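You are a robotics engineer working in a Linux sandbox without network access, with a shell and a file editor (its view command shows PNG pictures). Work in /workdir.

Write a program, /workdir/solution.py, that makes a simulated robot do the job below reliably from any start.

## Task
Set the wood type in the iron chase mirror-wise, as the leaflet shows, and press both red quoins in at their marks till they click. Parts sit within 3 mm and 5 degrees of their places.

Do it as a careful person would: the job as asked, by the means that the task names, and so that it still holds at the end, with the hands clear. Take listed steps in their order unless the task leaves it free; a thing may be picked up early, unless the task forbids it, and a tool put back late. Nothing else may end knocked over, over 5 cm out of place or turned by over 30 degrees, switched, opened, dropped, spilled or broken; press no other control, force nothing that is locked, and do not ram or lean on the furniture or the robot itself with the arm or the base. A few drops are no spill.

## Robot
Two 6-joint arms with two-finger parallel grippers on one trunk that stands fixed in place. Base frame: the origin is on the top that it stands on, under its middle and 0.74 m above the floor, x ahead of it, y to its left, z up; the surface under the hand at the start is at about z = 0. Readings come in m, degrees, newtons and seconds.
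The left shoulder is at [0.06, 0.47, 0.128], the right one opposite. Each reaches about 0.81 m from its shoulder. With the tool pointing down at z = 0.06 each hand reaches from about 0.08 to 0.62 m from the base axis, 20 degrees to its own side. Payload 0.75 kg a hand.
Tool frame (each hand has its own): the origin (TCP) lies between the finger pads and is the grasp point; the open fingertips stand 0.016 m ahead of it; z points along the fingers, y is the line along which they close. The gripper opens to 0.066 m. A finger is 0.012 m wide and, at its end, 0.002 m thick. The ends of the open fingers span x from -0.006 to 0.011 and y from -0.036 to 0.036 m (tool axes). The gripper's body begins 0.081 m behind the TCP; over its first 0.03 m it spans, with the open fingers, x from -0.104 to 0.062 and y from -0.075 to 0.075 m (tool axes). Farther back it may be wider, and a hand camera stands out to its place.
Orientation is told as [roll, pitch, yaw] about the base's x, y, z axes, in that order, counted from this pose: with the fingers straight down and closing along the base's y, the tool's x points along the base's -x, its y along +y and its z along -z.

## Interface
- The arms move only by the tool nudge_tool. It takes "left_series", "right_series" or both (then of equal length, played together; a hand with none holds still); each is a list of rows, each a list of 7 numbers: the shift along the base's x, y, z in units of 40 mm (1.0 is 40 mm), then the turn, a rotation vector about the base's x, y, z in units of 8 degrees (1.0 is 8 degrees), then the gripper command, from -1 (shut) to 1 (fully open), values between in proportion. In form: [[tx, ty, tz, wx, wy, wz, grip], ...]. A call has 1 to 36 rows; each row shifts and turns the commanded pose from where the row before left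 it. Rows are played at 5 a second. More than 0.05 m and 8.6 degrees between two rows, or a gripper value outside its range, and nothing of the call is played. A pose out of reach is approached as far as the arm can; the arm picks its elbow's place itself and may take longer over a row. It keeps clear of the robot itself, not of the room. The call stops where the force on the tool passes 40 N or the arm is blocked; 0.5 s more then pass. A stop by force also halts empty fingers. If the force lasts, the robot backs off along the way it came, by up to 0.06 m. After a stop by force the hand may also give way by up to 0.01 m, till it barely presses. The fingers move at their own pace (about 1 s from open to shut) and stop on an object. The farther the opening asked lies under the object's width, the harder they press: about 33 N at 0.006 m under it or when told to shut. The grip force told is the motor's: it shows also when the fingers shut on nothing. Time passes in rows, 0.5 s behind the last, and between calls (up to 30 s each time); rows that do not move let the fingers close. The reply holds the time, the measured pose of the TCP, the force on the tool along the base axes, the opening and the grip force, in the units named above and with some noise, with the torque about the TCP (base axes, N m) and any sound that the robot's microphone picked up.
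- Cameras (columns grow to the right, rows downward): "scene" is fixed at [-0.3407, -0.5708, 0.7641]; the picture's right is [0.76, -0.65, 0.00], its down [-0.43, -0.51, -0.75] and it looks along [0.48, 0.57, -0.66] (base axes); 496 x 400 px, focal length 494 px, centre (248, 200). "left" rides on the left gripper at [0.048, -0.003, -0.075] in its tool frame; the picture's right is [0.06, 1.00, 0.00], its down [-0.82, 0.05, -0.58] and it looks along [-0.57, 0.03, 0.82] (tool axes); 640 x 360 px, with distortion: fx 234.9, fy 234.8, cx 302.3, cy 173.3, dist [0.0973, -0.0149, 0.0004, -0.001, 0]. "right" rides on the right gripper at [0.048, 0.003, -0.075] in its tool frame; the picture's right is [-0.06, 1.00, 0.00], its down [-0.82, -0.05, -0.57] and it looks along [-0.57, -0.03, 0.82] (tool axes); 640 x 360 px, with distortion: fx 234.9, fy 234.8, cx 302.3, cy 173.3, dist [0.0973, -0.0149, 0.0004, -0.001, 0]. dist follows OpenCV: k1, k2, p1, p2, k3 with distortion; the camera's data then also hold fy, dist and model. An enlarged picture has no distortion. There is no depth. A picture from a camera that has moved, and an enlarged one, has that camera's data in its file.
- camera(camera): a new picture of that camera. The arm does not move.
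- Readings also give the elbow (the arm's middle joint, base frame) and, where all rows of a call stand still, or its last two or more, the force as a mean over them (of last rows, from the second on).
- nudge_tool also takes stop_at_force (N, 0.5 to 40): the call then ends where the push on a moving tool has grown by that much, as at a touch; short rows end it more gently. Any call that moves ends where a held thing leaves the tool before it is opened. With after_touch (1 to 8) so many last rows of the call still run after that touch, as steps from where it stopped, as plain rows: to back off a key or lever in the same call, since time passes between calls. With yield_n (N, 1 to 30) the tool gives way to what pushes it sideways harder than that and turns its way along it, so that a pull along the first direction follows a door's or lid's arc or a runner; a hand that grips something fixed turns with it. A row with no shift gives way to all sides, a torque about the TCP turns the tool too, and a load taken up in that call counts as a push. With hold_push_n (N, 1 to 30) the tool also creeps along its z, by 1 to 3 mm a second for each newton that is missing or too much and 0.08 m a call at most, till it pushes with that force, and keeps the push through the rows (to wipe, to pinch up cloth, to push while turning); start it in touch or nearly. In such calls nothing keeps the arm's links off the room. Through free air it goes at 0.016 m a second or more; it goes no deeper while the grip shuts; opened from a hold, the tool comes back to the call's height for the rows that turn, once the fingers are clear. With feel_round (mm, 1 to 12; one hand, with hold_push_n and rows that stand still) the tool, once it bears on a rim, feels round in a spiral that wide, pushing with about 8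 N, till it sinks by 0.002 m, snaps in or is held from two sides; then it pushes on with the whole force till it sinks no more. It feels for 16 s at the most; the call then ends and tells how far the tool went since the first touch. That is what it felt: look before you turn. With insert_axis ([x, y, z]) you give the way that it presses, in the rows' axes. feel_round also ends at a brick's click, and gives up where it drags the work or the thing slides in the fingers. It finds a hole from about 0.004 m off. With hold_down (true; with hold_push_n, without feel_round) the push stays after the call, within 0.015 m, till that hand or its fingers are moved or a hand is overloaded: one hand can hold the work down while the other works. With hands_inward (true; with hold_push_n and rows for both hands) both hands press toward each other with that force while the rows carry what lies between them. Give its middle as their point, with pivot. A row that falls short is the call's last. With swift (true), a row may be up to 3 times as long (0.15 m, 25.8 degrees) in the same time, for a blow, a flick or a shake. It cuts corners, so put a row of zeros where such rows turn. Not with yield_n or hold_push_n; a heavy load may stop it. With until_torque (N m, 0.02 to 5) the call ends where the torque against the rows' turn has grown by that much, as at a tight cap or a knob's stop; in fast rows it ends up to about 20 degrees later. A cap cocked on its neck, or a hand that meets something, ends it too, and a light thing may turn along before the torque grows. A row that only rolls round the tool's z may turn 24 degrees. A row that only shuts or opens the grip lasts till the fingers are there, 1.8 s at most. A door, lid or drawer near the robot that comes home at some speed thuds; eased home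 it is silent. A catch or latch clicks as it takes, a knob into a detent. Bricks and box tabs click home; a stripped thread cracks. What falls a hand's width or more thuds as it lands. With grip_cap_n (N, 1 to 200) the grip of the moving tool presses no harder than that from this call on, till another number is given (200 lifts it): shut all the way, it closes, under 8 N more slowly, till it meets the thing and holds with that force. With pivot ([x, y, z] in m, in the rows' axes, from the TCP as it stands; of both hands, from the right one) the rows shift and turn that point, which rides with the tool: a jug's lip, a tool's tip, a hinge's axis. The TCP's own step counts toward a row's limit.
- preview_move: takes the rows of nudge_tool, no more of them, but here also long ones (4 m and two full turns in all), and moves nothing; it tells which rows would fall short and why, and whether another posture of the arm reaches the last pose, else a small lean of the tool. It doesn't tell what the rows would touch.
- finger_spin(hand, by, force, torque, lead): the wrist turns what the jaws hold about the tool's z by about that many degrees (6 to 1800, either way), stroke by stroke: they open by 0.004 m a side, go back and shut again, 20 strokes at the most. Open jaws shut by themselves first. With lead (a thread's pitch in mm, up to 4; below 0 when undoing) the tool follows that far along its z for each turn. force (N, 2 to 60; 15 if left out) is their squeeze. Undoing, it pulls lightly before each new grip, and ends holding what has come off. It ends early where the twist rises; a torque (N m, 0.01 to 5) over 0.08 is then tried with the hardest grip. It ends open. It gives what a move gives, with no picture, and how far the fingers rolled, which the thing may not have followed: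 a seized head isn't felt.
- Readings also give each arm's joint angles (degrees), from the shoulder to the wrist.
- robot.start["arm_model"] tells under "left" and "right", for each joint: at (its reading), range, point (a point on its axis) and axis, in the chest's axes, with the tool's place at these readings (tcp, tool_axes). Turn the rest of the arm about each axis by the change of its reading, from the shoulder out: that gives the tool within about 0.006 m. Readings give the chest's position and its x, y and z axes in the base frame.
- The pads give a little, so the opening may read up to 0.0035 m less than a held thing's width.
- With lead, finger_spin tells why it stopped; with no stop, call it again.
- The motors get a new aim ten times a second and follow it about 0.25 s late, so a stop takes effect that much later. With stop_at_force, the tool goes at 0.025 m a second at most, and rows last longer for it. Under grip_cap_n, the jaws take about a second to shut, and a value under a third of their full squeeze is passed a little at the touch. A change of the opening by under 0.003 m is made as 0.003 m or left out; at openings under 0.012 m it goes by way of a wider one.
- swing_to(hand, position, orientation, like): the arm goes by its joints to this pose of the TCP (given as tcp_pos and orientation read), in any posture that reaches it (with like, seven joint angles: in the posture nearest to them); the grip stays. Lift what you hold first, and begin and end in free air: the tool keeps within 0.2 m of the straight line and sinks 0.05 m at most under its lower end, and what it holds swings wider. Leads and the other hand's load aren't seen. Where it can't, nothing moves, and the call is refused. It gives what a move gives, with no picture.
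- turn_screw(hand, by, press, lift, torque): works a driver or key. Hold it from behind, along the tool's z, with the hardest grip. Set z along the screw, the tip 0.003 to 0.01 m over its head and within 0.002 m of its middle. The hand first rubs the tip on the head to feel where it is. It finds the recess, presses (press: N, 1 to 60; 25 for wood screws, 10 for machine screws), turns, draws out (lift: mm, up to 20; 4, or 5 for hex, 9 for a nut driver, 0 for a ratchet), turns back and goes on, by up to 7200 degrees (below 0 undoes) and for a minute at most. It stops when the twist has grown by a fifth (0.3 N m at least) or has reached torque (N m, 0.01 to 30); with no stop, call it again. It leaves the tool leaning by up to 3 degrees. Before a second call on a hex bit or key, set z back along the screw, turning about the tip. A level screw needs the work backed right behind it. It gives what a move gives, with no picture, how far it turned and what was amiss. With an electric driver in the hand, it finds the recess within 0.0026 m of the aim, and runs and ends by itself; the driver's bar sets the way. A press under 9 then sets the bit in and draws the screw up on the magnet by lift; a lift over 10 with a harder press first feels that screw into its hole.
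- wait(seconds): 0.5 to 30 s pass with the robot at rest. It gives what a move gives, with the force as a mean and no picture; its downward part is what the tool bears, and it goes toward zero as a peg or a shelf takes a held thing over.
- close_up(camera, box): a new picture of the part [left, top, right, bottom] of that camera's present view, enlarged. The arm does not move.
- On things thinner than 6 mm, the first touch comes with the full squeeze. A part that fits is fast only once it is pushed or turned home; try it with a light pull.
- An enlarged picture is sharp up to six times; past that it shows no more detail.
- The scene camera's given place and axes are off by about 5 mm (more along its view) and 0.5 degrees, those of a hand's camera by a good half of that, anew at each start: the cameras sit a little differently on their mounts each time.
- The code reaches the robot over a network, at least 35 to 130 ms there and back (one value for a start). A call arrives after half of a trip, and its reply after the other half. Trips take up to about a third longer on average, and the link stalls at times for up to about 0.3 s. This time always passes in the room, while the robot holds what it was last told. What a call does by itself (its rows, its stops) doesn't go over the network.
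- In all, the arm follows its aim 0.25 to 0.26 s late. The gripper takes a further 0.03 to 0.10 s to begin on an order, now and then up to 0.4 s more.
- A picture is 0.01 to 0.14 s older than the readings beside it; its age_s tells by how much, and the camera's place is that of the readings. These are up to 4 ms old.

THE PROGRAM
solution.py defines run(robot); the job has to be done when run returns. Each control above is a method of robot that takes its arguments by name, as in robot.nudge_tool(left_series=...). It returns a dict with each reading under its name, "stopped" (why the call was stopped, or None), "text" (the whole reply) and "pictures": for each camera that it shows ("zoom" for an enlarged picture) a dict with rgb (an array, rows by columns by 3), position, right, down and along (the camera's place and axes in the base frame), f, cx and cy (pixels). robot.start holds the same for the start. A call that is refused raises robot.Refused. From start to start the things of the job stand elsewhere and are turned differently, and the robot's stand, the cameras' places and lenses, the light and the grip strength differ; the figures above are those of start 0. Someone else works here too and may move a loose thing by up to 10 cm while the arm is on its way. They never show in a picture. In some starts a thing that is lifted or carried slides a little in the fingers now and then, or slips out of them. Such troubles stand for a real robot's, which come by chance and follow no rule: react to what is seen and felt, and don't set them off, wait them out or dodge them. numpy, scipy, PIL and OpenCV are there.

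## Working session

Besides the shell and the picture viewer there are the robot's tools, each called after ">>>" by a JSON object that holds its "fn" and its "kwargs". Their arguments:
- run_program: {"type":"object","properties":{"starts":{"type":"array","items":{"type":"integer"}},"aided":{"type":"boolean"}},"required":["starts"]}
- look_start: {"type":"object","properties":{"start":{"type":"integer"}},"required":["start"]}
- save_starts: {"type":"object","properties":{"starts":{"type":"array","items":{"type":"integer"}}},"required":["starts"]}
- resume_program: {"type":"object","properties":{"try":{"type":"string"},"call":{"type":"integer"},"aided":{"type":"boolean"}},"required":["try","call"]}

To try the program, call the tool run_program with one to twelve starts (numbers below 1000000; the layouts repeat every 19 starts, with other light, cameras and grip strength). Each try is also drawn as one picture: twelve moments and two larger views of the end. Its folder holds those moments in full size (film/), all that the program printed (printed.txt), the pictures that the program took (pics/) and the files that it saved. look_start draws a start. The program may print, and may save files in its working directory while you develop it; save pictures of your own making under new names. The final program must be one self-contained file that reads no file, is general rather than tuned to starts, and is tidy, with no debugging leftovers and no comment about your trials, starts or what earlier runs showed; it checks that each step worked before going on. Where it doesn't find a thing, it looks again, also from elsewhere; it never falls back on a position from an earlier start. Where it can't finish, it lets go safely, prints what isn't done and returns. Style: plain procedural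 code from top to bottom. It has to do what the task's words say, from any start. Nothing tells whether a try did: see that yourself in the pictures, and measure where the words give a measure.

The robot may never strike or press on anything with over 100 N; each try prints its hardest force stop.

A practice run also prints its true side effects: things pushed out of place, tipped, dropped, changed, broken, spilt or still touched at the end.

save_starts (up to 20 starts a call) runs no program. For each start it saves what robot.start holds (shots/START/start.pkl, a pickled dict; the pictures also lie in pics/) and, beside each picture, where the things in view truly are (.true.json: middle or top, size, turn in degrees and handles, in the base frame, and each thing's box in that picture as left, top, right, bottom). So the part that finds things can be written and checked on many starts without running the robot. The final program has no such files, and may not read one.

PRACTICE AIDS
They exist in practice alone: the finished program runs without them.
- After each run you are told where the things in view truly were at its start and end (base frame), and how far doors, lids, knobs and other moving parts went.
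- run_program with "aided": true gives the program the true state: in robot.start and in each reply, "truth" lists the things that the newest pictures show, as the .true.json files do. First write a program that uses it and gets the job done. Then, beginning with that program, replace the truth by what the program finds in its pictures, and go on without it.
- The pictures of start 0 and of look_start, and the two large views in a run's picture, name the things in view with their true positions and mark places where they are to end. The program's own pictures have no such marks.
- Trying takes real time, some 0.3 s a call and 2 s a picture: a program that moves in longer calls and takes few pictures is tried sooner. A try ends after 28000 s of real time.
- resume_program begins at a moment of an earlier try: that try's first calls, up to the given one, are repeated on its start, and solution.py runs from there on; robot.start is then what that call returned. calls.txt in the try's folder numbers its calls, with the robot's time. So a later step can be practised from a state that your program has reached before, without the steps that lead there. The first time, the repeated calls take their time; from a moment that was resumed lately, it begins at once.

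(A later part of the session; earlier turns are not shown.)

>>> {"fn": "run_program", "kwargs": {"starts": [0], "aided": true}}

```text
start 0: the program ran to its end; ended at 1 s after 10 calls; force stops 0; side effects: none; picture: runs/003_start0/film.png
truly, at the start (base frame, m): letter p block middle [0.109, -0.023, 0.012], turned 157.0 degrees; letter o block middle [0.318, 0.181, 0.012], turned 28.0 degrees; letter t block middle [0.366, -0.162, 0.012], turned 69.0 degrees; letter s block middle [0.446, 0.377, 0.012], turned -167.0 degrees; wide spacer middle [0.424, 0.047, 0.008], turned -162.0 degrees; ampersand block middle [0.289, -0.214, 0.012], turned 163.0 degrees; thin reglet middle [0.266, 0.317, 0.008], turned 141.0 degrees; letter p block middle [0.014, 0.31, 0.012], turned 65.0 degrees; letter r block middle [0.504, -0.312, 0.012], turned 177.0 degrees; letter i block middle [0.159, 0.295, 0.012], turned -111.0 degrees; letter n block middle [0.158, -0.152, 0.012], turned -13.0 degrees; letter t block middle [0.097, 0.174, 0.012], turned 144.0 degrees; letter s block middle [0.326, -0.283, 0.012], turned 133.0 degrees; narrow spacer middle [0.147, 0.074, 0.008], turned 179.0 degrees; thick reglet middle [0.056, -0.241, 0.008], turned -98.0 degrees; wedge quoin middle [0.386, 0.152, 0.008], turned -175.0 degrees
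truly, at the end (base frame, m): letter p block middle [0.109, -0.023, 0.012], turned 157.0 degrees; letter o block middle [0.318, 0.181, 0.012], turned 28.0 degrees; letter t block middle [0.366, -0.162, 0.012], turned 69.0 degrees; letter s block middle [0.446, 0.377, 0.012], turned -167.0 degrees; wide spacer middle [0.424, 0.047, 0.008], turned -162.0 degrees; ampersand block middle [0.289, -0.214, 0.012], turned 163.0 degrees; thin reglet middle [0.266, 0.317, 0.008], turned 141.0 degrees; letter p block middle [0.014, 0.31, 0.012], turned 65.0 degrees; letter r block middle [0.504, -0.312, 0.012], turned 177.0 degrees; letter i block middle [0.159, 0.295, 0.012], turned -111.0 degrees; letter n block middle [0.158, -0.152, 0.012], turned -13.0 degrees; letter t block middle [0.097, 0.174, 0.012], turned 144.0 degrees; letter s block middle [0.326, -0.283, 0.012], turned 133.0 degrees; narrow spacer middle [0.147, 0.074, 0.008], turned 179.0 degrees; thick reglet middle [0.056, -0.241, 0.008], turned -98.0 degrees; wedge quoin middle [0.386, 0.152, 0.008], turned -175.0 degrees
 'foot_top_z': [0.0, 0.016]}, {'name': 'wedge quoin', 'centre': [0.386, 0.152, 0.008], 'size': [0.044, 0.016, 0.022], 'yaw': -175.0, 'tilt': 90, 'foot_top_z': [0.0, 0.016]}]
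taken
{'position': array([-0.3407, -0.5708,  0.7641]), 'right': array([ 0.7614, -0.6483,  0.    ]), 'down': array([-0.4307, -0.5058, -0.7474]), 'along': array([ 0.4846,  0.5691, -0.6643]), 'f': 1012.9, 'cx': -12.7, 'cy': 379.5, 'age_s': 0.091} (400, 496, 3)
{'position': array([-0.3407, -0.5708,  0.7641]), 'right': array([ 0.7614, -0.6483,  0.    ]), 'down': array([-0.4307, -0.5058, -0.7474]), 'along': array([ 0.4846,  0.5691, -0.6643]), 'f': 3292.0, 'cx': -548.7, 'cy': 1100.0, 'age_s': 0.095} (400, 496, 3)
{'position': array([-0.3407, -0.5708,  0.7641]), 'right': array([ 0.7614, -0.6483,  0.    ]), 'down': array([-0.4307, -0.5058, -0.7474]), 'along': array([ 0.4846,  0.5691, -0.6643]), 'f': 3038.8, 'cx': -764.3, 'cy': 923.1, 'age_s': 0.098} (400, 496, 3)
{'position': array([-0.3407, -0.5708,  0.7641]), 'right': array([ 0.7614, -0.6483,  0.    ]), 'down': array([-0.4307, -0.5058, -0.7474]), 'along': array([ 0.4846,  0.5691, -0.6643]), 'f': 3038.8, 'cx': -1025.8, 'cy': 800.0, 'age_s': 0.081} (400, 496, 3)
{'position': array([-0.3407, -0.5708,  0.7641]), 'right': array([ 0.7614, -0.6483,  0.    ]), 'down': array([-0.4307, -0.5058, -0.7474]), 'along': array([ 0.4846,  0.5691, -0.6643]), 'f': 3292.0, 'cx': -382.0, 'cy': 800.0, 'age_s': 0.085} (400, 496, 3)
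{'position': array([-0.3407, -0.5708,  0.7641]), 'right': array([ 0.7614, -0.6483,  0.    ]), 'down': array([-0.4307, -0.5058, -0.7474]), 'along': array([ 0.4846,  0.5691, -0.6643]), 'f': 3038.8, 'cx': -579.7, 'cy': 615.4, 'age_s': 0.068} (400, 496, 3)
{'position': array([-0.3407, -0.5708,  0.7641]), 'right': array([ 0.7614, -0.6483,  0.    ]), 'down': array([-0.4307, -0.5058, -0.7474]), 'along': array([ 0.4846,  0.5691, -0.6643]), 'f': 3038.8, 'cx': -841.2, 'cy': 430.8, 'age_s': 0.128} (400, 496, 3)
{'position': array([-0.3407, -0.5708,  0.7641]), 'right': array([ 0.7614, -0.6483,  0.    ]), 'down': array([-0.4307, -0.5058, -0.7474]), 'along': array([ 0.4846,  0.5691, -0.6643]), 'f': 1749.5, 'cx': 81.5, 'cy': 191.1, 'age_s': 0.112} (400, 496, 3)
{'position': array([-0.3407, -0.5708,  0.7641]), 'right': array([ 0.7614, -0.6483,  0.    ]), 'down': array([-0.4307, -0.5058, -0.7474]), 'along': array([ 0.4846,  0.5691, -0.6643]), 'f': 3038.8, 'cx': 81.8, 'cy': 184.6, 'age_s': 0.115} (400, 496, 3)
6.15 times; it has an f, cx and cy of its own
```

```bash
cd /workdir; ls -R runs/003_start0; cat runs/003_start0/calls.txt; python3 - <<'E'
import cv2,glob,numpy as np
f=sorted(glob.glob('runs/003_start0/pics/*zoom*.png'))
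print(f)
ims=[cv2.imread(x) for x in f]
cv2.imwrite('view/a.png',np.vstack([np.hstack(ims[1:4]),np.hstack(ims[4:7]),np.hstack([ims[0],ims[7],ims[8]])]))
E
```

```text
runs/003_start0:
calls.txt
film
film.png
pics
printed.txt
solution.py

runs/003_start0/film:
00_0s.png
01_0s.png
02_0s.png
03_0s.png
04_0s.png
05_0s.png
06_0s.png
07_0s.png
08_0s.png
09_1s.png
10_1s.png
11_1s.png

runs/003_start0/pics:
000_left.json
000_left.png
000_right.json
000_right.png
000_scene.json
000_scene.png
001_scene.json
001_scene.png
002_zoom.json
002_zoom.png
003_zoom.json
003_zoom.png
004_zoom.json
004_zoom.png
005_zoom.json
005_zoom.png
006_zoom.json
006_zoom.png
007_zoom.json
007_zoom.png
008_zoom.json
008_zoom.png
009_zoom.json
009_zoom.png
010_zoom.json
010_zoom.png
1 0.1 s camera
2 0.1 s close_up
3 0.2 s close_up
4 0.2 s close_up
5 0.3 s close_up
6 0.4 s close_up
7 0.4 s close_up
8 0.5 s close_up
9 0.5 s close_up
10 0.6 s close_up
['runs/003_start0/pics/002_zoom.png', 'runs/003_start0/pics/003_zoom.png', 'runs/003_start0/pics/004_zoom.png', 'runs/003_start0/pics/005_zoom.png', 'runs/003_start0/pics/006_zoom.png', 'runs/003_start0/pics/007_zoom.png', 'runs/003_start0/pics/008_zoom.png', 'runs/003_start0/pics/009_zoom.png', 'runs/003_start0/pics/010_zoom.png']
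```

View /workdir/view/a.png

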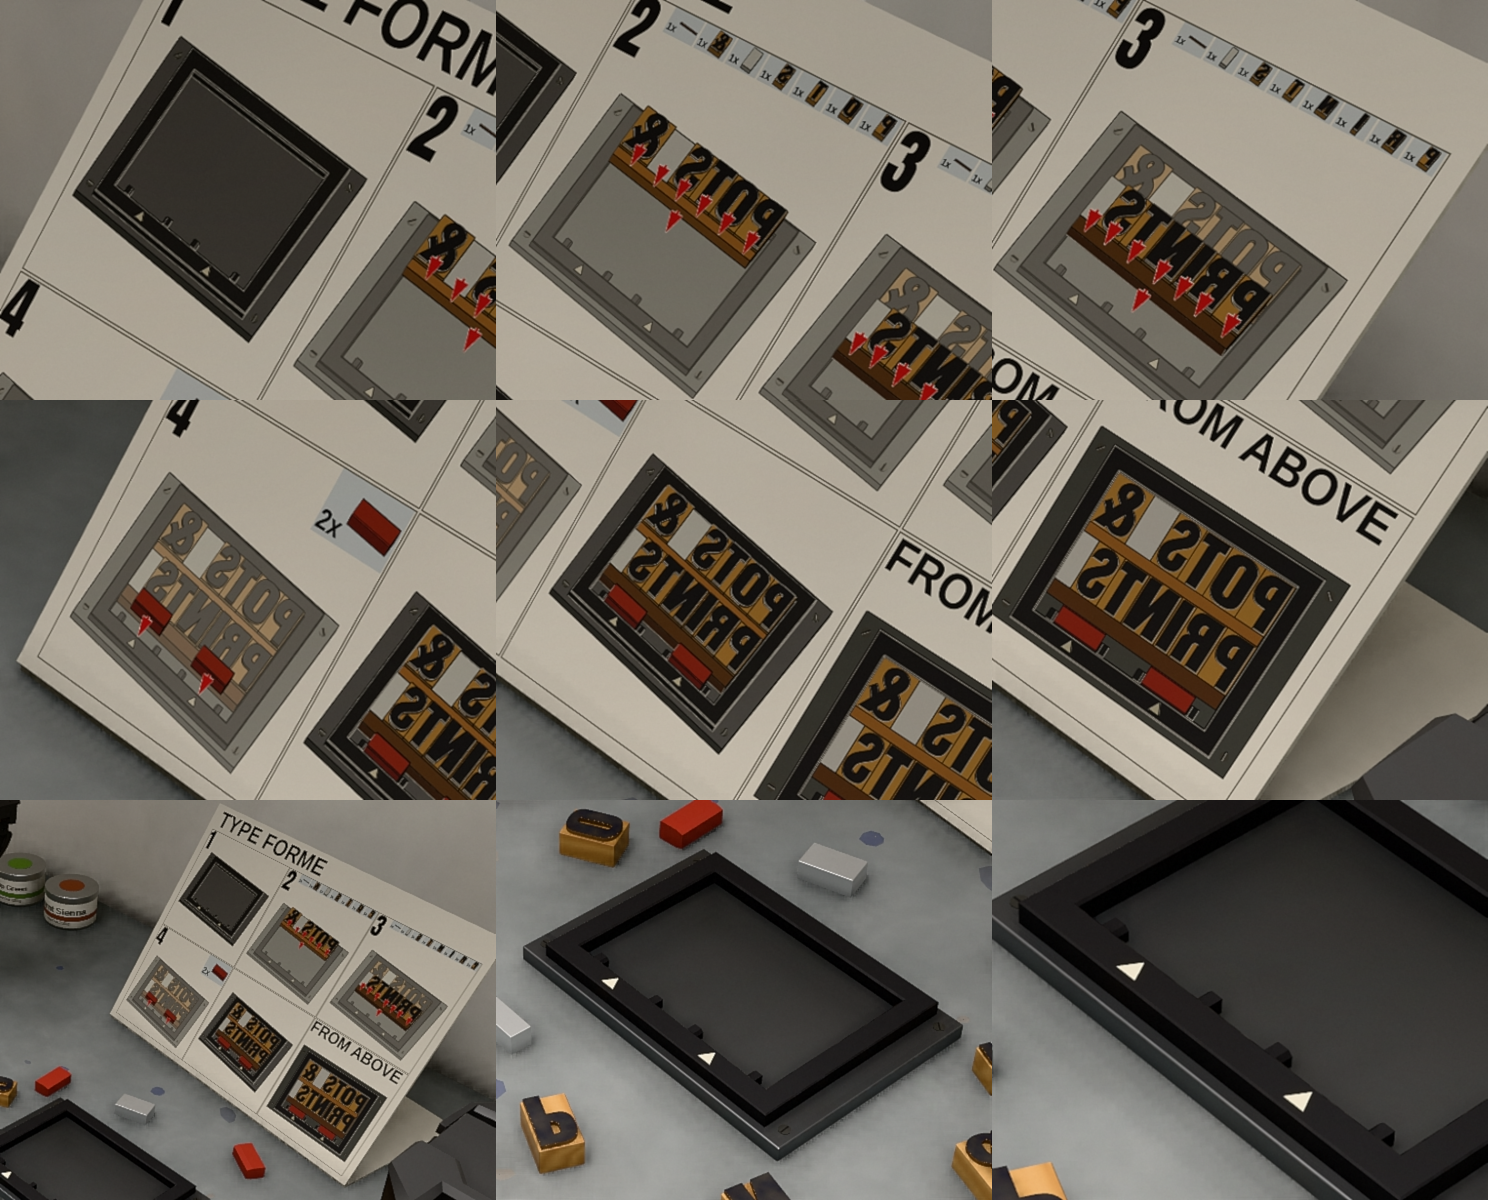

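View /workdir/runs/003_start0/film.png

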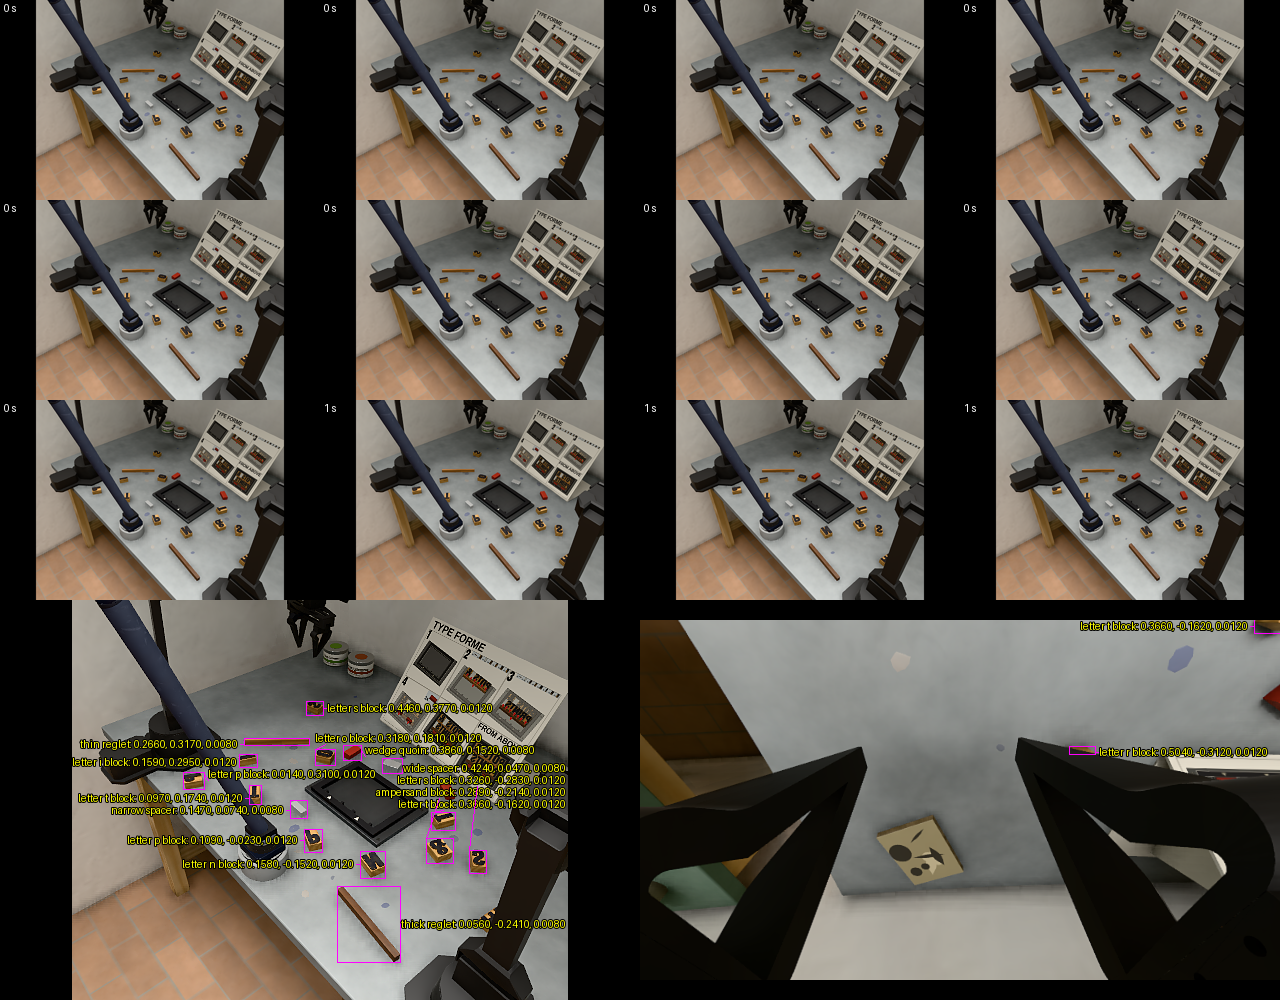

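```bash
cd /workdir; cat > solution.py <<'E'
import numpy as np, time, pickle, os
from scipy.spatial.transform import Rotation as Ro
R0=np.diag([-1.,1,-1])
def rot(rpy): return Ro.from_euler('xyz',rpy,degrees=True).as_matrix()@R0
def run(robot):
    print(os.getcwd(), os.listdir('.'))
    st={'r':robot.start}
    cmd={h:[np.array(robot.start[h+'_tcp_pos']),rot(robot.start[h+'_orientation'])] for h in('left','right')}
    def go(h,p,rpy,g=1,step=0.03,still=2,**kw):
        p=np.array(p,float);R=rot(rpy)
        d=p-cmd[h][0]; w=Ro.from_matrix(R@cmd[h][1].T).as_rotvec(degrees=True)
        n=int(max(1,np.ceil(np.linalg.norm(d)/step),np.ceil(np.linalg.norm(w)/8)))
        rows=[list(d/n/0.04)+list(w/n/8)+[g]]*n+[[0]*6+[g]]*still
        t=time.time()
        r=robot.nudge_tool(**{h+'_series':rows},**kw)
        cmd[h]=[p,R]
        print('go',h,p,rpy,'->',r[h+'_tcp_pos'],r[h+'_orientation'],r[h+'_wrist_force'],r[h+'_joint angles'],r['time_s'],r['stopped'],list(r.get('pictures',{})),'real',round(time.time()-t,2))
        return r
    r=go('left',[0.3,0.0,0.15],[0,0,0])
    print(r['text'])
    print(r.keys())
    for i in range(3): r=go('left',[0.3,0.0,0.15],[0,0,0])
    r=go('left',[0.3,0.0,0.15],[0,35,0])
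    t=time.time();r=robot.camera(camera='left');print(time.time()-t, r.keys())
    t=time.time();r=robot.close_up(camera='left',box=[100,50,500,300]);print(time.time()-t,{k:v for k,v in r['pictures']['zoom'].items() if k!='rgb'}, r['pictures']['zoom']['rgb'].shape)
    r=go('left',[0.3,0.0,0.08],[0,0,0])
    r=robot.camera(camera='left')
    r=go('left',[0.3,0.0,0.06],[0,0,0])
    r=robot.camera(camera='left')
    r=robot.close_up(camera='left',box=[142,0,462,180])
    r=go('left',[0.25,0.04,0.06],[0,0,0])
    r=robot.close_up(camera='left',box=[142,0,462,180])
    r=go('left',[0.386,0.152,0.06],[0,0,0])
    r=robot.close_up(camera='left',box=[222,60,382,150])
    r=go('left',[0.386,0.152,0.06],[0,0,-90])
    r=robot.close_up(camera='left',box=[222,60,382,150])
    r=go('left',[0.318,0.181,0.06],[0,0,-60])
    r=robot.close_up(camera='left',box=[222,60,382,150])
    r=go('left',[0.318,0.181,0.06],[0,0,-60],g=-1,still=8)
    r=robot.camera(camera='left')
    r=robot.close_up(camera='scene',box=[200,80,300,180])
E
```

```text
(no output)
```

>>> {"fn": "run_program", "kwargs": {"starts": [0], "aided": true}}

```text
start 0: the program ran to its end; ended at 24 s after 23 calls; force stops 0; side effects: none; picture: runs/004_start0/film.png
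truly, at the start (base frame, m): letter p block middle [0.109, -0.023, 0.012], turned 157.0 degrees; letter o block middle [0.318, 0.181, 0.012], turned 28.0 degrees; letter t block middle [0.366, -0.162, 0.012], turned 69.0 degrees; letter s block middle [0.446, 0.377, 0.012], turned -167.0 degrees; wide spacer middle [0.424, 0.047, 0.008], turned -162.0 degrees; ampersand block middle [0.289, -0.214, 0.012], turned 163.0 degrees; thin reglet middle [0.266, 0.317, 0.008], turned 141.0 degrees; letter p block middle [0.014, 0.31, 0.012], turned 65.0 degrees; letter r block middle [0.504, -0.312, 0.012], turned 177.0 degrees; letter i block middle [0.159, 0.295, 0.012], turned -111.0 degrees; letter n block middle [0.158, -0.152, 0.012], turned -13.0 degrees; letter t block middle [0.097, 0.174, 0.012], turned 144.0 degrees; letter s block middle [0.326, -0.283, 0.012], turned 133.0 degrees; narrow spacer middle [0.147, 0.074, 0.008], turned 179.0 degrees; thick reglet middle [0.056, -0.241, 0.008], turned -98.0 degrees; wedge quoin middle [0.386, 0.152, 0.008], turned -175.0 degrees
truly, at the end (base frame, m): letter p block middle [0.109, -0.023, 0.012], turned 157.0 degrees; letter o block middle [0.318, 0.181, 0.012], turned 28.0 degrees; letter t block middle [0.366, -0.162, 0.012], turned 69.0 degrees; letter s block middle [0.446, 0.377, 0.012], turned -167.0 degrees; wide spacer middle [0.424, 0.047, 0.008], turned -162.0 degrees; ampersand block middle [0.289, -0.214, 0.012], turned 163.0 degrees; thin reglet middle [0.266, 0.317, 0.008], turned 141.0 degrees; letter p block middle [0.014, 0.31, 0.012], turned 65.0 degrees; letter r block middle [0.504, -0.312, 0.012], turned 177.0 degrees; letter i block middle [0.159, 0.295, 0.012], turned -111.0 degrees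; letter n block middle [0.158, -0.152, 0.012], turned -13.0 degrees; letter t block middle [0.097, 0.174, 0.012], turned 144.0 degrees; letter s block middle [0.326, -0.283, 0.012], turned 133.0 degrees; narrow spacer middle [0.147, 0.074, 0.008], turned 179.0 degrees; thick reglet middle [0.056, -0.241, 0.008], turned -98.0 degrees; wedge quoin middle [0.386, 0.152, 0.008], turned -175.0 degrees
h', 'left_grip_force', 'left_joint angles', 'left_elbow', 'right_tcp_pos', 'right_orientation', 'right_wrist_force', 'right_mean force', 'right_wrist_torque', 'right_width', 'right_grip_force', 'right_joint angles', 'right_elbow', "left joints allow a turn about the tool's z of", 'chest position', 'chest axes', 'truth', 'pictures'])
go left [0.3  0.   0.15] [0, 0, 0] -> [0.2993, 0.0037, 0.1495] [0.4, -0.5, 0.0] [-3.8, 10.6, -2.0] [63.1, 36.1, 0.0, 51.1, -0.6, 92.8, 63.0] 4.7 None [] real 0.59
go left [0.3  0.   0.15] [0, 0, 0] -> [0.2993, 0.0035, 0.1495] [0.4, -0.5, 0.0] [-5.0, 9.8, -1.8] [63.1, 36.2, 0.0, 51.1, -0.6, 92.8, 63.0] 5.9 None [] real 0.58
go left [0.3  0.   0.15] [0, 0, 0] -> [0.2993, 0.0034, 0.1494] [0.4, -0.5, 0.0] [-4.3, 7.9, -1.4] [63.1, 36.2, 0.0, 51.1, -0.6, 92.8, 63.0] 7.0 None [] real 0.89
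go left [0.3  0.   0.15] [0, 35, 0] -> [0.2983, 0.0018, 0.1473] [0.9, 25.8, 0.6] [-4.7, 5.1, -0.5] [55.3, 57.9, 0.0, 14.6, 24.3, 121.0, 65.8] 8.6 None [] real 0.79
0.7999932765960693 dict_keys(['stopped', 'text', 'taken', 'truth', 'pictures'])
0.637826681137085 {'position': array([ 0.2879, -0.0022,  0.236 ]), 'right': array([-0.0564,  0.9977,  0.0383]), 'down': array([0.9853, 0.0494, 0.1638]), 'along': array([ 0.1616,  0.0469, -0.9858]), 'f': 345.0, 'cx': 322.2, 'cy': 176.9, 'age_s': 0.035} (358, 640, 3)
go left [0.3  0.   0.08] [0, 0, 0] -> [0.2989, 0.0049, 0.059] [2.3, -8.1, -0.3] [7.1, -14.7, -0.7] [66.0, 36.8, 0.0, 67.8, -8.7, 74.3, 68.1] 10.8 None [] real 1.04
go left [0.3  0.   0.06] [0, 0, 0] -> [0.2983, 0.005, 0.0478] [1.6, -8.5, -0.2] [4.7, -9.3, 0.2] [66.1, 36.8, 0.0, 70.1, -8.8, 71.3, 68.6] 12.0 None [] real 0.56
go left [0.25 0.04 0.06] [0, 0, 0] -> [0.2483, 0.0453, 0.0447] [2.2, -8.4, -0.2] [4.6, -11.6, -1.8] [69.8, 26.8, 0.0, 88.2, -9.5, 64.5, 73.7] 13.7 None [] real 0.76
go left [0.386 0.152 0.06 ] [0, 0, 0] -> [0.3817, 0.1566, 0.0455] [1.6, -7.7, -0.2] [4.7, -5.4, -1.7] [47.2, 22.3, 0.0, 95.4, -7.9, 58.5, 51.0] 15.9 None [] real 1.08
go left [0.386 0.152 0.06 ] [0, 0, -90] -> [0.382, 0.1561, 0.0585] [-0.9, -8.7, -90.1] [-6.6, 4.6, -0.7] [41.1, 20.7, 0.0, 95.3, 8.4, 59.2, -53.1] 19.3 None [] real 1.53
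go left [0.318 0.181 0.06 ] [0, 0, -60] -> [0.3155, 0.1853, 0.0518] [-0.9, -7.0, -59.9] [7.8, -7.5, -1.0] [46.8, 9.5, 0.0, 113.7, 3.1, 50.3, -15.1] 21.1 None [] real 0.8
go left [0.318 0.181 0.06 ] [0, 0, -60] -> [0.315, 0.1857, 0.0518] [-0.7, -7.4, -59.8] [6.5, -6.3, -2.6] [46.9, 9.2, 0.0, 114.1, 3.0, 49.7, -14.8] 24.3 None [] real 1.36
```

```bash
cd /workdir; cut -c1-400 runs/004_start0/printed.txt | head -50; ls runs/004_start0/pics; python3 - <<'E'
import cv2,glob,numpy as np
f=sorted(glob.glob('runs/004_start0/pics/*.png'))[3:]
print(f)
ims=[cv2.resize(cv2.imread(x),(640,360)) for x in f]
while len(ims)%3: ims.append(ims[0]*0)
cv2.imwrite('view/a.png',np.vstack([np.hstack(ims[i:i+3]) for i in range(0,len(ims),3)]))
E
```

```text
/workdir/runs/004_start0 ['.link', 'solution.py', 'printed.txt', 'pics']
go left [0.3  0.   0.15] [0, 0, 0] -> [0.2993, 0.0038, 0.1495] [0.4, -0.5, 0.0] [-4.8, 10.3, -2.8] [63.0, 36.1, 0.0, 51.2, -0.6, 92.9, 63.0] 3.6 None [] real 1.67
time_s: 3.6
left_tcp_pos: [0.2993, 0.0038, 0.1495]
left_orientation: [0.4, -0.5, 0.0]
left_wrist_force: [-4.8, 10.3, -2.8]
left_mean force: [-6.18, 12.68, -3.16]
left_wrist_torque: [-0.01, 0.05, -0.01]
left_width: 0.0661
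left_grip_force: 0.1
left_joint angles: [63.0, 36.1, 0.0, 51.2, -0.6, 92.9, 63.0]
left_elbow: [0.1619, 0.2691, 0.335]
right_tcp_pos: [0.3959, -0.4699, 0.2047]
right_orientation: [-0.1, 0.6, 0.2]
right_wrist_force: [-0.2, 0.8, -0.1]
right_mean force: [-0.47, 0.18, -0.26]
right_wrist_torque: [-0.03, -0.21, 0.01]
right_width: 0.0661
right_grip_force: 0.1
right_joint angles: [0.1, -3.9, 0.0, 99.0, -0.1, 85.5, -0.2]
right_elbow: [0.0989, -0.47, 0.431]
left joints allow a turn about the tool's z of: [230.0, -110.0]
chest position: [0.0002, -0.0, 0.128]
chest axes: [[1.0, 0.0, 0.0], [0.0, 1.0, 0.0], [0.0, 0.0, 1.0]]
dict_keys(['stopped', 'text', 'time_s', 'left_tcp_pos', 'left_orientation', 'left_wrist_force', 'left_mean force', 'left_wrist_torque', 'left_width', 'left_grip_force', 'left_joint angles', 'left_elbow', 'right_tcp_pos', 'right_orientation', 'right_wrist_force', 'right_mean force', 'right_wrist_torque', 'right_width', 'right_grip_force', 'right_joint angles', 'right_elbow', "left joints allow a tu
go left [0.3  0.   0.15] [0, 0, 0] -> [0.2993, 0.0037, 0.1495] [0.4, -0.5, 0.0] [-3.8, 10.6, -2.0] [63.1, 36.1, 0.0, 51.1, -0.6, 92.8, 63.0] 4.7 None [] real 0.59
go left [0.3  0.   0.15] [0, 0, 0] -> [0.2993, 0.0035, 0.1495] [0.4, -0.5, 0.0] [-5.0, 9.8, -1.8] [63.1, 36.2, 0.0, 51.1, -0.6, 92.8, 63.0] 5.9 None [] real 0.58
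go left [0.3  0.   0.15] [0, 0, 0] -> [0.2993, 0.0034, 0.1494] [0.4, -0.5, 0.0] [-4.3, 7.9, -1.4] [63.1, 36.2, 0.0, 51.1, -0.6, 92.8, 63.0] 7.0 None [] real 0.89
go left [0.3  0.   0.15] [0, 35, 0] -> [0.2983, 0.0018, 0.1473] [0.9, 25.8, 0.6] [-4.7, 5.1, -0.5] [55.3, 57.9, 0.0, 14.6, 24.3, 121.0, 65.8] 8.6 None [] real 0.79
0.7999932765960693 dict_keys(['stopped', 'text', 'taken', 'truth', 'pictures'])
0.637826681137085 {'position': array([ 0.2879, -0.0022,  0.236 ]), 'right': array([-0.0564,  0.9977,  0.0383]), 'down': array([0.9853, 0.0494, 0.1638]), 'along': array([ 0.1616,  0.0469, -0.9858]), 'f': 345.0, 'cx': 322.2, 'cy': 176.9, 'age_s': 0.035} (358, 640, 3)
go left [0.3  0.   0.08] [0, 0, 0] -> [0.2989, 0.0049, 0.059] [2.3, -8.1, -0.3] [7.1, -14.7, -0.7] [66.0, 36.8, 0.0, 67.8, -8.7, 74.3, 68.1] 10.8 None [] real 1.04
go left [0.3  0.   0.06] [0, 0, 0] -> [0.2983, 0.005, 0.0478] [1.6, -8.5, -0.2] [4.7, -9.3, 0.2] [66.1, 36.8, 0.0, 70.1, -8.8, 71.3, 68.6] 12.0 None [] real 0.56
go left [0.25 0.04 0.06] [0, 0, 0] -> [0.2483, 0.0453, 0.0447] [2.2, -8.4, -0.2] [4.6, -11.6, -1.8] [69.8, 26.8, 0.0, 88.2, -9.5, 64.5, 73.7] 13.7 None [] real 0.76
go left [0.386 0.152 0.06 ] [0, 0, 0] -> [0.3817, 0.1566, 0.0455] [1.6, -7.7, -0.2] [4.7, -5.4, -1.7] [47.2, 22.3, 0.0, 95.4, -7.9, 58.5, 51.0] 15.9 None [] real 1.08
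go left [0.386 0.152 0.06 ] [0, 0, -90] -> [0.382, 0.1561, 0.0585] [-0.9, -8.7, -90.1] [-6.6, 4.6, -0.7] [41.1, 20.7, 0.0, 95.3, 8.4, 59.2, -53.1] 19.3 None [] real 1.53
go left [0.318 0.181 0.06 ] [0, 0, -60] -> [0.3155, 0.1853, 0.0518] [-0.9, -7.0, -59.9] [7.8, -7.5, -1.0] [46.8, 9.5, 0.0, 113.7, 3.1, 50.3, -15.1] 21.1 None [] real 0.8
go left [0.318 0.181 0.06 ] [0, 0, -60] -> [0.315, 0.1857, 0.0518] [-0.7, -7.4, -59.8] [6.5, -6.3, -2.6] [46.9, 9.2, 0.0, 114.1, 3.0, 49.7, -14.8] 24.3 None [] real 1.36
000_left.json
000_left.png
000_right.json
000_right.png
000_scene.json
000_scene.png
007_left.json
007_left.png
008_zoom.json
008_zoom.png
010_left.json
010_left.png
013_left.json
013_left.png
014_zoom.json
014_zoom.png
016_zoom.json
016_zoom.png
018_zoom.json
018_zoom.png
021_zoom.json
021_zoom.png
023_zoom.json
023_zoom.png
026_left.json
026_left.png
027_zoom.json
027_zoom.png
['runs/004_start0/pics/007_left.png', 'runs/004_start0/pics/008_zoom.png', 'runs/004_start0/pics/010_left.png', 'runs/004_start0/pics/013_left.png', 'runs/004_start0/pics/014_zoom.png', 'runs/004_start0/pics/016_zoom.png', 'runs/004_start0/pics/018_zoom.png', 'runs/004_start0/pics/021_zoom.png', 'runs/004_start0/pics/023_zoom.png', 'runs/004_start0/pics/026_left.png', 'runs/004_start0/pics/027_zoom.png']
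```

View /workdir/view/a.png

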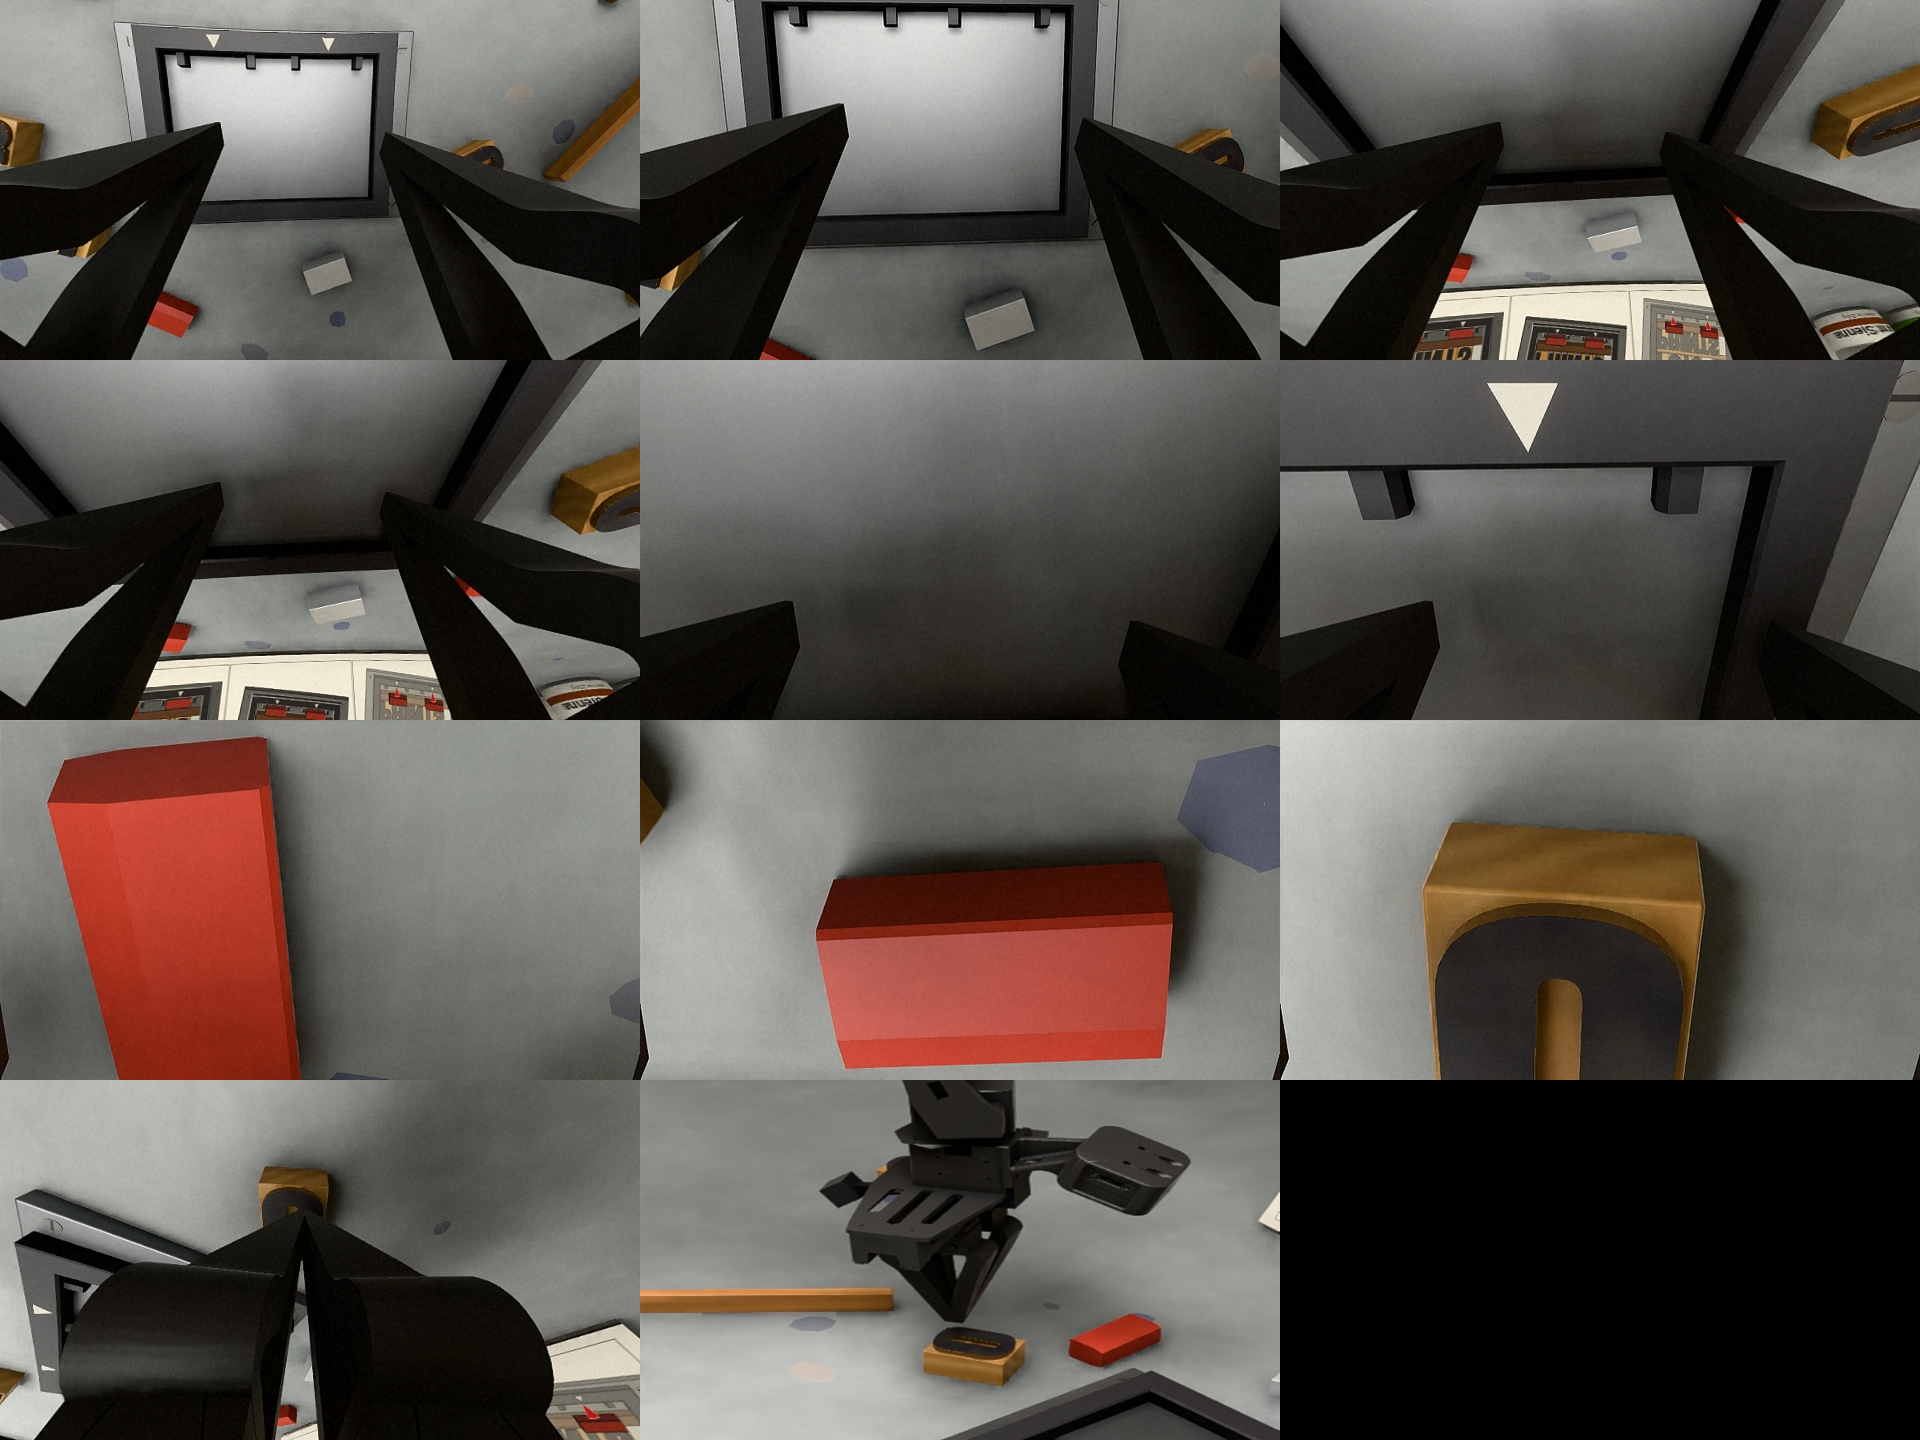

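```bash
cd /workdir; df -h . | tail -1; which gcc g++ cc; python3 -c "import numba" ; python3 -c "import matplotlib"; python3 -c "import mujoco"; python3 --version; fc-list 2>/dev/null | head; python3 - <<'E'
import pickle,numpy as np
np.set_printoptions(precision=4,suppress=True,linewidth=150)
from scipy.spatial.transform import Rotation as Ro
for s in [0,1,2,5]:
  d=pickle.load(open(f'shots/{s}/start.pkl','rb'))
  for h in ['left','right']:
    m=d['arm_model'][h]
    P=np.array(m['point']);A=np.array(m['axis']);q=np.radians(m['at'])
    tcp=np.array(m['tcp']);T=np.array(m['tool_axes']).T
    # undo joints from the wrist inward
    P=P.copy();A=A.copy()
    for j in range(6,-1,-1):
        if j==2: continue
        R=Ro.from_rotvec(-q[j]*A[j]).as_matrix()
        for k in range(j+1,7):
            P[k]=P[j]+R@(P[k]-P[j]);A[k]=R@A[k]
        tcp=P[j]+R@(tcp-P[j]);T=R@T
    if s in(0,5): print(s,h,'\n',np.hstack([P,A]),tcp,'\n',T)
    else: print(s,h,tcp)
E
```

```text
/dev/vda        252G  1.4G   80G   2% /
Python 3.13.15
0 left 
 [[ 0.06    0.47   -0.048   0.      0.     -1.    ]
 [ 0.06    0.47   -0.      0.0001  1.      0.    ]
 [ 0.06    0.47   -0.      0.      0.      0.    ]
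 [ 0.1196  0.47    0.3001  0.0001  1.      0.    ]
 [ 0.1196  0.47    0.5001 -0.0001  0.     -1.    ]
 [ 0.1196  0.47    0.6001  0.      1.     -0.    ]
 [ 0.1196  0.47    0.7049 -0.0001  0.     -1.    ]] [0.1195 0.47   0.7999] 
 [[ 1.      0.0008 -0.0007]
 [-0.0008  1.     -0.    ]
 [ 0.0007  0.      1.    ]]
0 right 
 [[ 0.06   -0.47   -0.048   0.      0.      1.    ]
 [ 0.06   -0.47    0.      0.0001  1.      0.    ]
 [ 0.06   -0.47    0.      0.      0.      0.    ]
 [ 0.1196 -0.47    0.3001  0.0001  1.     -0.    ]
 [ 0.1197 -0.47    0.5001  0.0001  0.      1.    ]
 [ 0.1196 -0.4699  0.6001  0.0002  1.     -0.    ]
 [ 0.1197 -0.47    0.7049  0.      0.0001  1.    ]] [ 0.1195 -0.47    0.7999] 
 [[ 1.     -0.0007 -0.0008]
 [ 0.0007  1.      0.    ]
 [ 0.0008 -0.      1.    ]]
1 left [0.1196 0.47   0.7997]
1 right [ 0.1194 -0.47    0.7997]
2 left [0.1195 0.47   0.7998]
2 right [ 0.1194 -0.47    0.7998]
5 left 
 [[ 0.06    0.47   -0.048   0.      0.     -1.    ]
 [ 0.06    0.47    0.      0.0001  1.      0.    ]
 [ 0.06    0.47    0.      0.      0.      0.    ]
 [ 0.1195  0.47    0.3001  0.0001  1.     -0.    ]
 [ 0.1196  0.47    0.5001  0.     -0.     -1.    ]
 [ 0.1195  0.47    0.6001  0.      1.     -0.    ]
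 [ 0.1195  0.47    0.7049  0.0001 -0.     -1.    ]] [0.1194 0.47   0.7999] 
 [[ 1.      0.0008 -0.0009]
 [-0.0008  1.      0.    ]
 [ 0.0009 -0.      1.    ]]
5 right 
 [[ 0.06   -0.47   -0.048   0.      0.      1.    ]
 [ 0.06   -0.47    0.      0.0001  1.      0.    ]
 [ 0.06   -0.47    0.      0.      0.      0.    ]
 [ 0.1195 -0.47    0.3     0.0001  1.     -0.    ]
 [ 0.1195 -0.47    0.5    -0.     -0.      1.    ]
 [ 0.1195 -0.47    0.6001  0.      1.     -0.    ]
 [ 0.1195 -0.47    0.7049 -0.      0.      1.    ]] [ 0.1195 -0.47    0.7998] 
 [[ 1.     -0.0007 -0.0008]
 [ 0.0008  1.      0.    ]
 [ 0.0008 -0.      1.    ]]which: no gcc in (/usr/local/sbin:/usr/local/bin:/usr/sbin:/usr/bin:/sbin:/bin)
which: no g++ in (/usr/local/sbin:/usr/local/bin:/usr/sbin:/usr/bin:/sbin:/bin)
which: no cc in (/usr/local/sbin:/usr/local/bin:/usr/sbin:/usr/bin:/sbin:/bin)
Traceback (most recent call last):
  File "<string>", line 1, in <module>
    import numba
ModuleNotFoundError: No module named 'numba'
Traceback (most recent call last):
  File "<string>", line 1, in <module>
    import matplotlib
ModuleNotFoundError: No module named 'matplotlib'
```

```bash
cd /workdir; cat > dev/lib0.py <<'E'
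import numpy as np, time, pickle, os, cv2
from scipy.spatial.transform import Rotation as Ro
np.set_printoptions(precision=4,suppress=True,linewidth=170)
R0=np.diag([-1.,1,-1])
def rot(rpy): return Ro.from_euler('xyz',rpy,degrees=True).as_matrix()@R0
def rpy(R): return Ro.from_matrix(R@R0).as_euler('xyz',degrees=True)
SH={'left':np.array([0.06,0.47,0.128]),'right':np.array([0.06,-0.47,0.128])}
SG={'left':np.array([-1,1,1,-1,1,-1.]),'right':np.ones(6)}
LO=np.radians([-175,-104,2,-175,-105,-175]);HI=np.radians([175,70,178,175,126,175])
def Rz(a): c,s=np.cos(a),np.sin(a); return np.array([[c,-s,0],[s,c,0],[0,0,1.]])
def Ry(a): c,s=np.cos(a),np.sin(a); return np.array([[c,0,s],[0,1,0],[-s,0,c]])
def Rx(a): c,s=np.cos(a),np.sin(a); return np.array([[1,0,0],[0,c,-s],[0,s,c]])
UP=np.array([0.05955,0,0.3]);FORE=0.3;HAND=0.1998
def chain(h,q):
    p=SH[h];P=[];A=[]
    R=Rz(q[0]);P.append(p);A.append(R[:,2])
    R=R@Ry(q[1]);P.append(p);A.append(R[:,1])
    p=p+R@UP;R=R@Ry(q[2]);P.append(p);A.append(R[:,1])
    p=p+R[:,2]*FORE;R=R@Rz(q[3]);P.append(p);A.append(R[:,2])
    R=R@Ry(q[4]);P.append(p);A.append(R[:,1])
    R=R@Rz(q[5]);P.append(p);A.append(R[:,2])
    return p+R[:,2]*HAND,R,np.array(P),np.array(A)
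def fk(h,q): return chain(h,q)[:2]
def jac(h,q):
    p,R,P,A=chain(h,q)
    return np.vstack([np.cross(A,p-P).T,A.T])
def ik(h,p,R,near=None):
    w=np.asarray(p)-R[:,2]*HAND-SH[h]
    q0=np.arctan2(w[1],w[0]);r=np.hypot(w[0],w[1]);d=np.hypot(r,w[2])
    L=np.linalg.norm(UP);a0=np.arctan2(UP[0],UP[2])
    c=(d*d-L*L-FORE**2)/(2*L*FORE)
    if abs(c)>1: return None
    b=np.arccos(c)
    q1=np.arctan2(r,w[2])-np.arctan2(FORE*np.sin(b),L+FORE*np.cos(b))-a0;q2=b+a0
    M=(Rz(q0)@Ry(q1+q2)).T@R
    q4=np.arccos(np.clip(M[2,2],-1,1));q3=np.arctan2(M[1,2],M[0,2]);q5=np.arctan2(M[2,1],-M[2,0])
    return np.array([q0,q1,q2,q3,q4,q5])
def qread(h,r): return np.radians(np.array(r[h+'_joint angles'])[[0,1,3,4,5,6]])*SG[h]
def ok(q,m=0.03): return q is not None and np.all(q>LO+m) and np.all(q<HI-m)
class Dev:
    def __init__(s,robot):
        s.robot=robot;s.r=robot.start;s.log=[];s.verbose=True
        s.cmd={h:[np.array(s.r[h+'_tcp_pos']),rot(s.r[h+'_orientation'])] for h in SH}
        s.g={h:1 for h in SH}
    def rec(s,kind,r,**k):
        d={a:b for a,b in r.items() if a not in('pictures','text')}
        d['pics']={c:{a:(cv2.imencode('.png',b)[1] if a=='rgb' else b) for a,b in p.items()} for c,p in r.get('pictures',{}).items()}
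        s.log.append(dict(kind=kind,reply=d,last={a:b for a,b in s.r.items() if a not in('pictures','text','truth','arm_model')},cmd={h:[x.copy() for x in s.cmd[h]] for h in SH},**k))
    def save(s): pickle.dump(s.log,open('log.pkl','wb'))
    def go(s,h,p,o,g=None,step=0.03,still=2,**kw):
        if g is None: g=s.g[h]
        s.g[h]=g
        p=np.array(p,float);R=rot(o) if np.ndim(o)==1 else o
        if not ok(ik(h,p,R)): print('UNREACH',h,p,o,ik(h,p,R));return None
        d=p-s.cmd[h][0]; w=Ro.from_matrix(R@s.cmd[h][1].T).as_rotvec(degrees=True)
        dq=(ik(h,p,R)-ik(h,*s.cmd[h]))[5]
        if np.linalg.norm(w)>120 or abs(dq)>2.5:
            qm=(ik(h,p,R)+ik(h,*s.cmd[h]))/2
            s.go(h,(p+s.cmd[h][0])/2,fk(h,qm)[1],g,step,0)
            return s.go(h,p,R,g,step,still,**kw)
        n=int(max(1,np.ceil(np.linalg.norm(d)/step),np.ceil(np.linalg.norm(w)/8)))
        rows=[list(d/n/0.04)+list(w/n/8)+[g]]*n+[[0]*6+[g]]*still
        r=s.robot.nudge_tool(**{h+'_series':rows},**kw)
        s.cmd[h]=[p,R];s.r=r;s.rec('move',r,h=h)
        if s.verbose: print('go',h,p,rpy(R).round(1),'->',r[h+'_tcp_pos'],r[h+'_orientation'],r.get(h+'_mean force'),'dq',np.degrees(qread(h,r)-ik(h,p,R)).round(2),r['time_s'],r['stopped'])
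        return r
    def cam(s,c,**k):
        r=s.robot.camera(camera=c);s.rec('cam',r,c=c,**k);return r['pictures'][c]
    def zoom(s,c,box,**k):
        r=s.robot.close_up(camera=c,box=[float(b) for b in box]);s.rec('zoom',r,c=c,box=box,**k);return r['pictures']['zoom']
def load(run):
    L=pickle.load(open(f'/workdir/runs/{run}/log.pkl','rb'))
    for e in L:
        for p in e['reply']['pics'].values(): p['rgb']=cv2.imdecode(p['rgb'],1)
    return L
def montage(ims,path,n=3,size=(640,360)):
    ims=[cv2.resize(i,size,interpolation=cv2.INTER_AREA) if size else i for i in ims]
    for k,i in enumerate(ims): cv2.putText(i,str(k),(4,18),0,0.6,(0,255,0),2)
    while len(ims)%n: ims.append(ims[0]*0)
    cv2.imwrite(path,np.vstack([np.hstack(ims[i:i+n]) for i in range(0,len(ims),n)])[:,:,::-1])
E
cat > solution.py <<'E'
import sys; sys.path.insert(0,'/workdir/dev')
from lib0 import *
def run(robot):
    d=Dev(robot)
    rng=np.random.default_rng(0)
    for h,sg in(('left',1),('right',-1)):
        d.go(h,[0.29,0.1*sg,0.2],[0,0,0])
        k=0
        while k<36:
            yaw=rng.choice([0,90,-90,180,45*sg,-45*sg])+rng.uniform(-15,15)
            z=rng.choice([0.05,0.07,0.1,0.14,0.18])
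            R=rot([0,0,yaw])@Ry(np.radians(rng.choice([0,0,10,25])))@Rx(np.radians(rng.uniform(-5,5)))
            cam=np.array([0.048,0,-0.075]);al=R@np.array([-0.57,0,0.82])
            al2=R@np.array([-0.25,0,0.97])
            tgt=np.array([0.29+rng.uniform(-.03,.03),rng.uniform(-.04,.04),0])
            cz=z-(R@cam*-1)[2]
            cp=tgt-al2*cz/abs(al2[2])
            p=cp-R@cam
            if not ok(ik(h,p,R),0.1) or p[2]<0.05 or p[0]<0.22: continue
            k+=1
            d.go(h,p,R);d.cam(h)
            d.zoom(h,[102,0,502,225])
        d.go(h,[0.29,0.1*sg,0.2],[0,0,0])
        if h=='right':
            d.go(h,[0.36,-0.1,0.18],[0,-20,0]);d.cam(h)
        d.go(h,[0.35,0.4*sg,0.2],[0,0,0])
    d.cam('scene')
    d.save()
E
```

```text
(no output)
```

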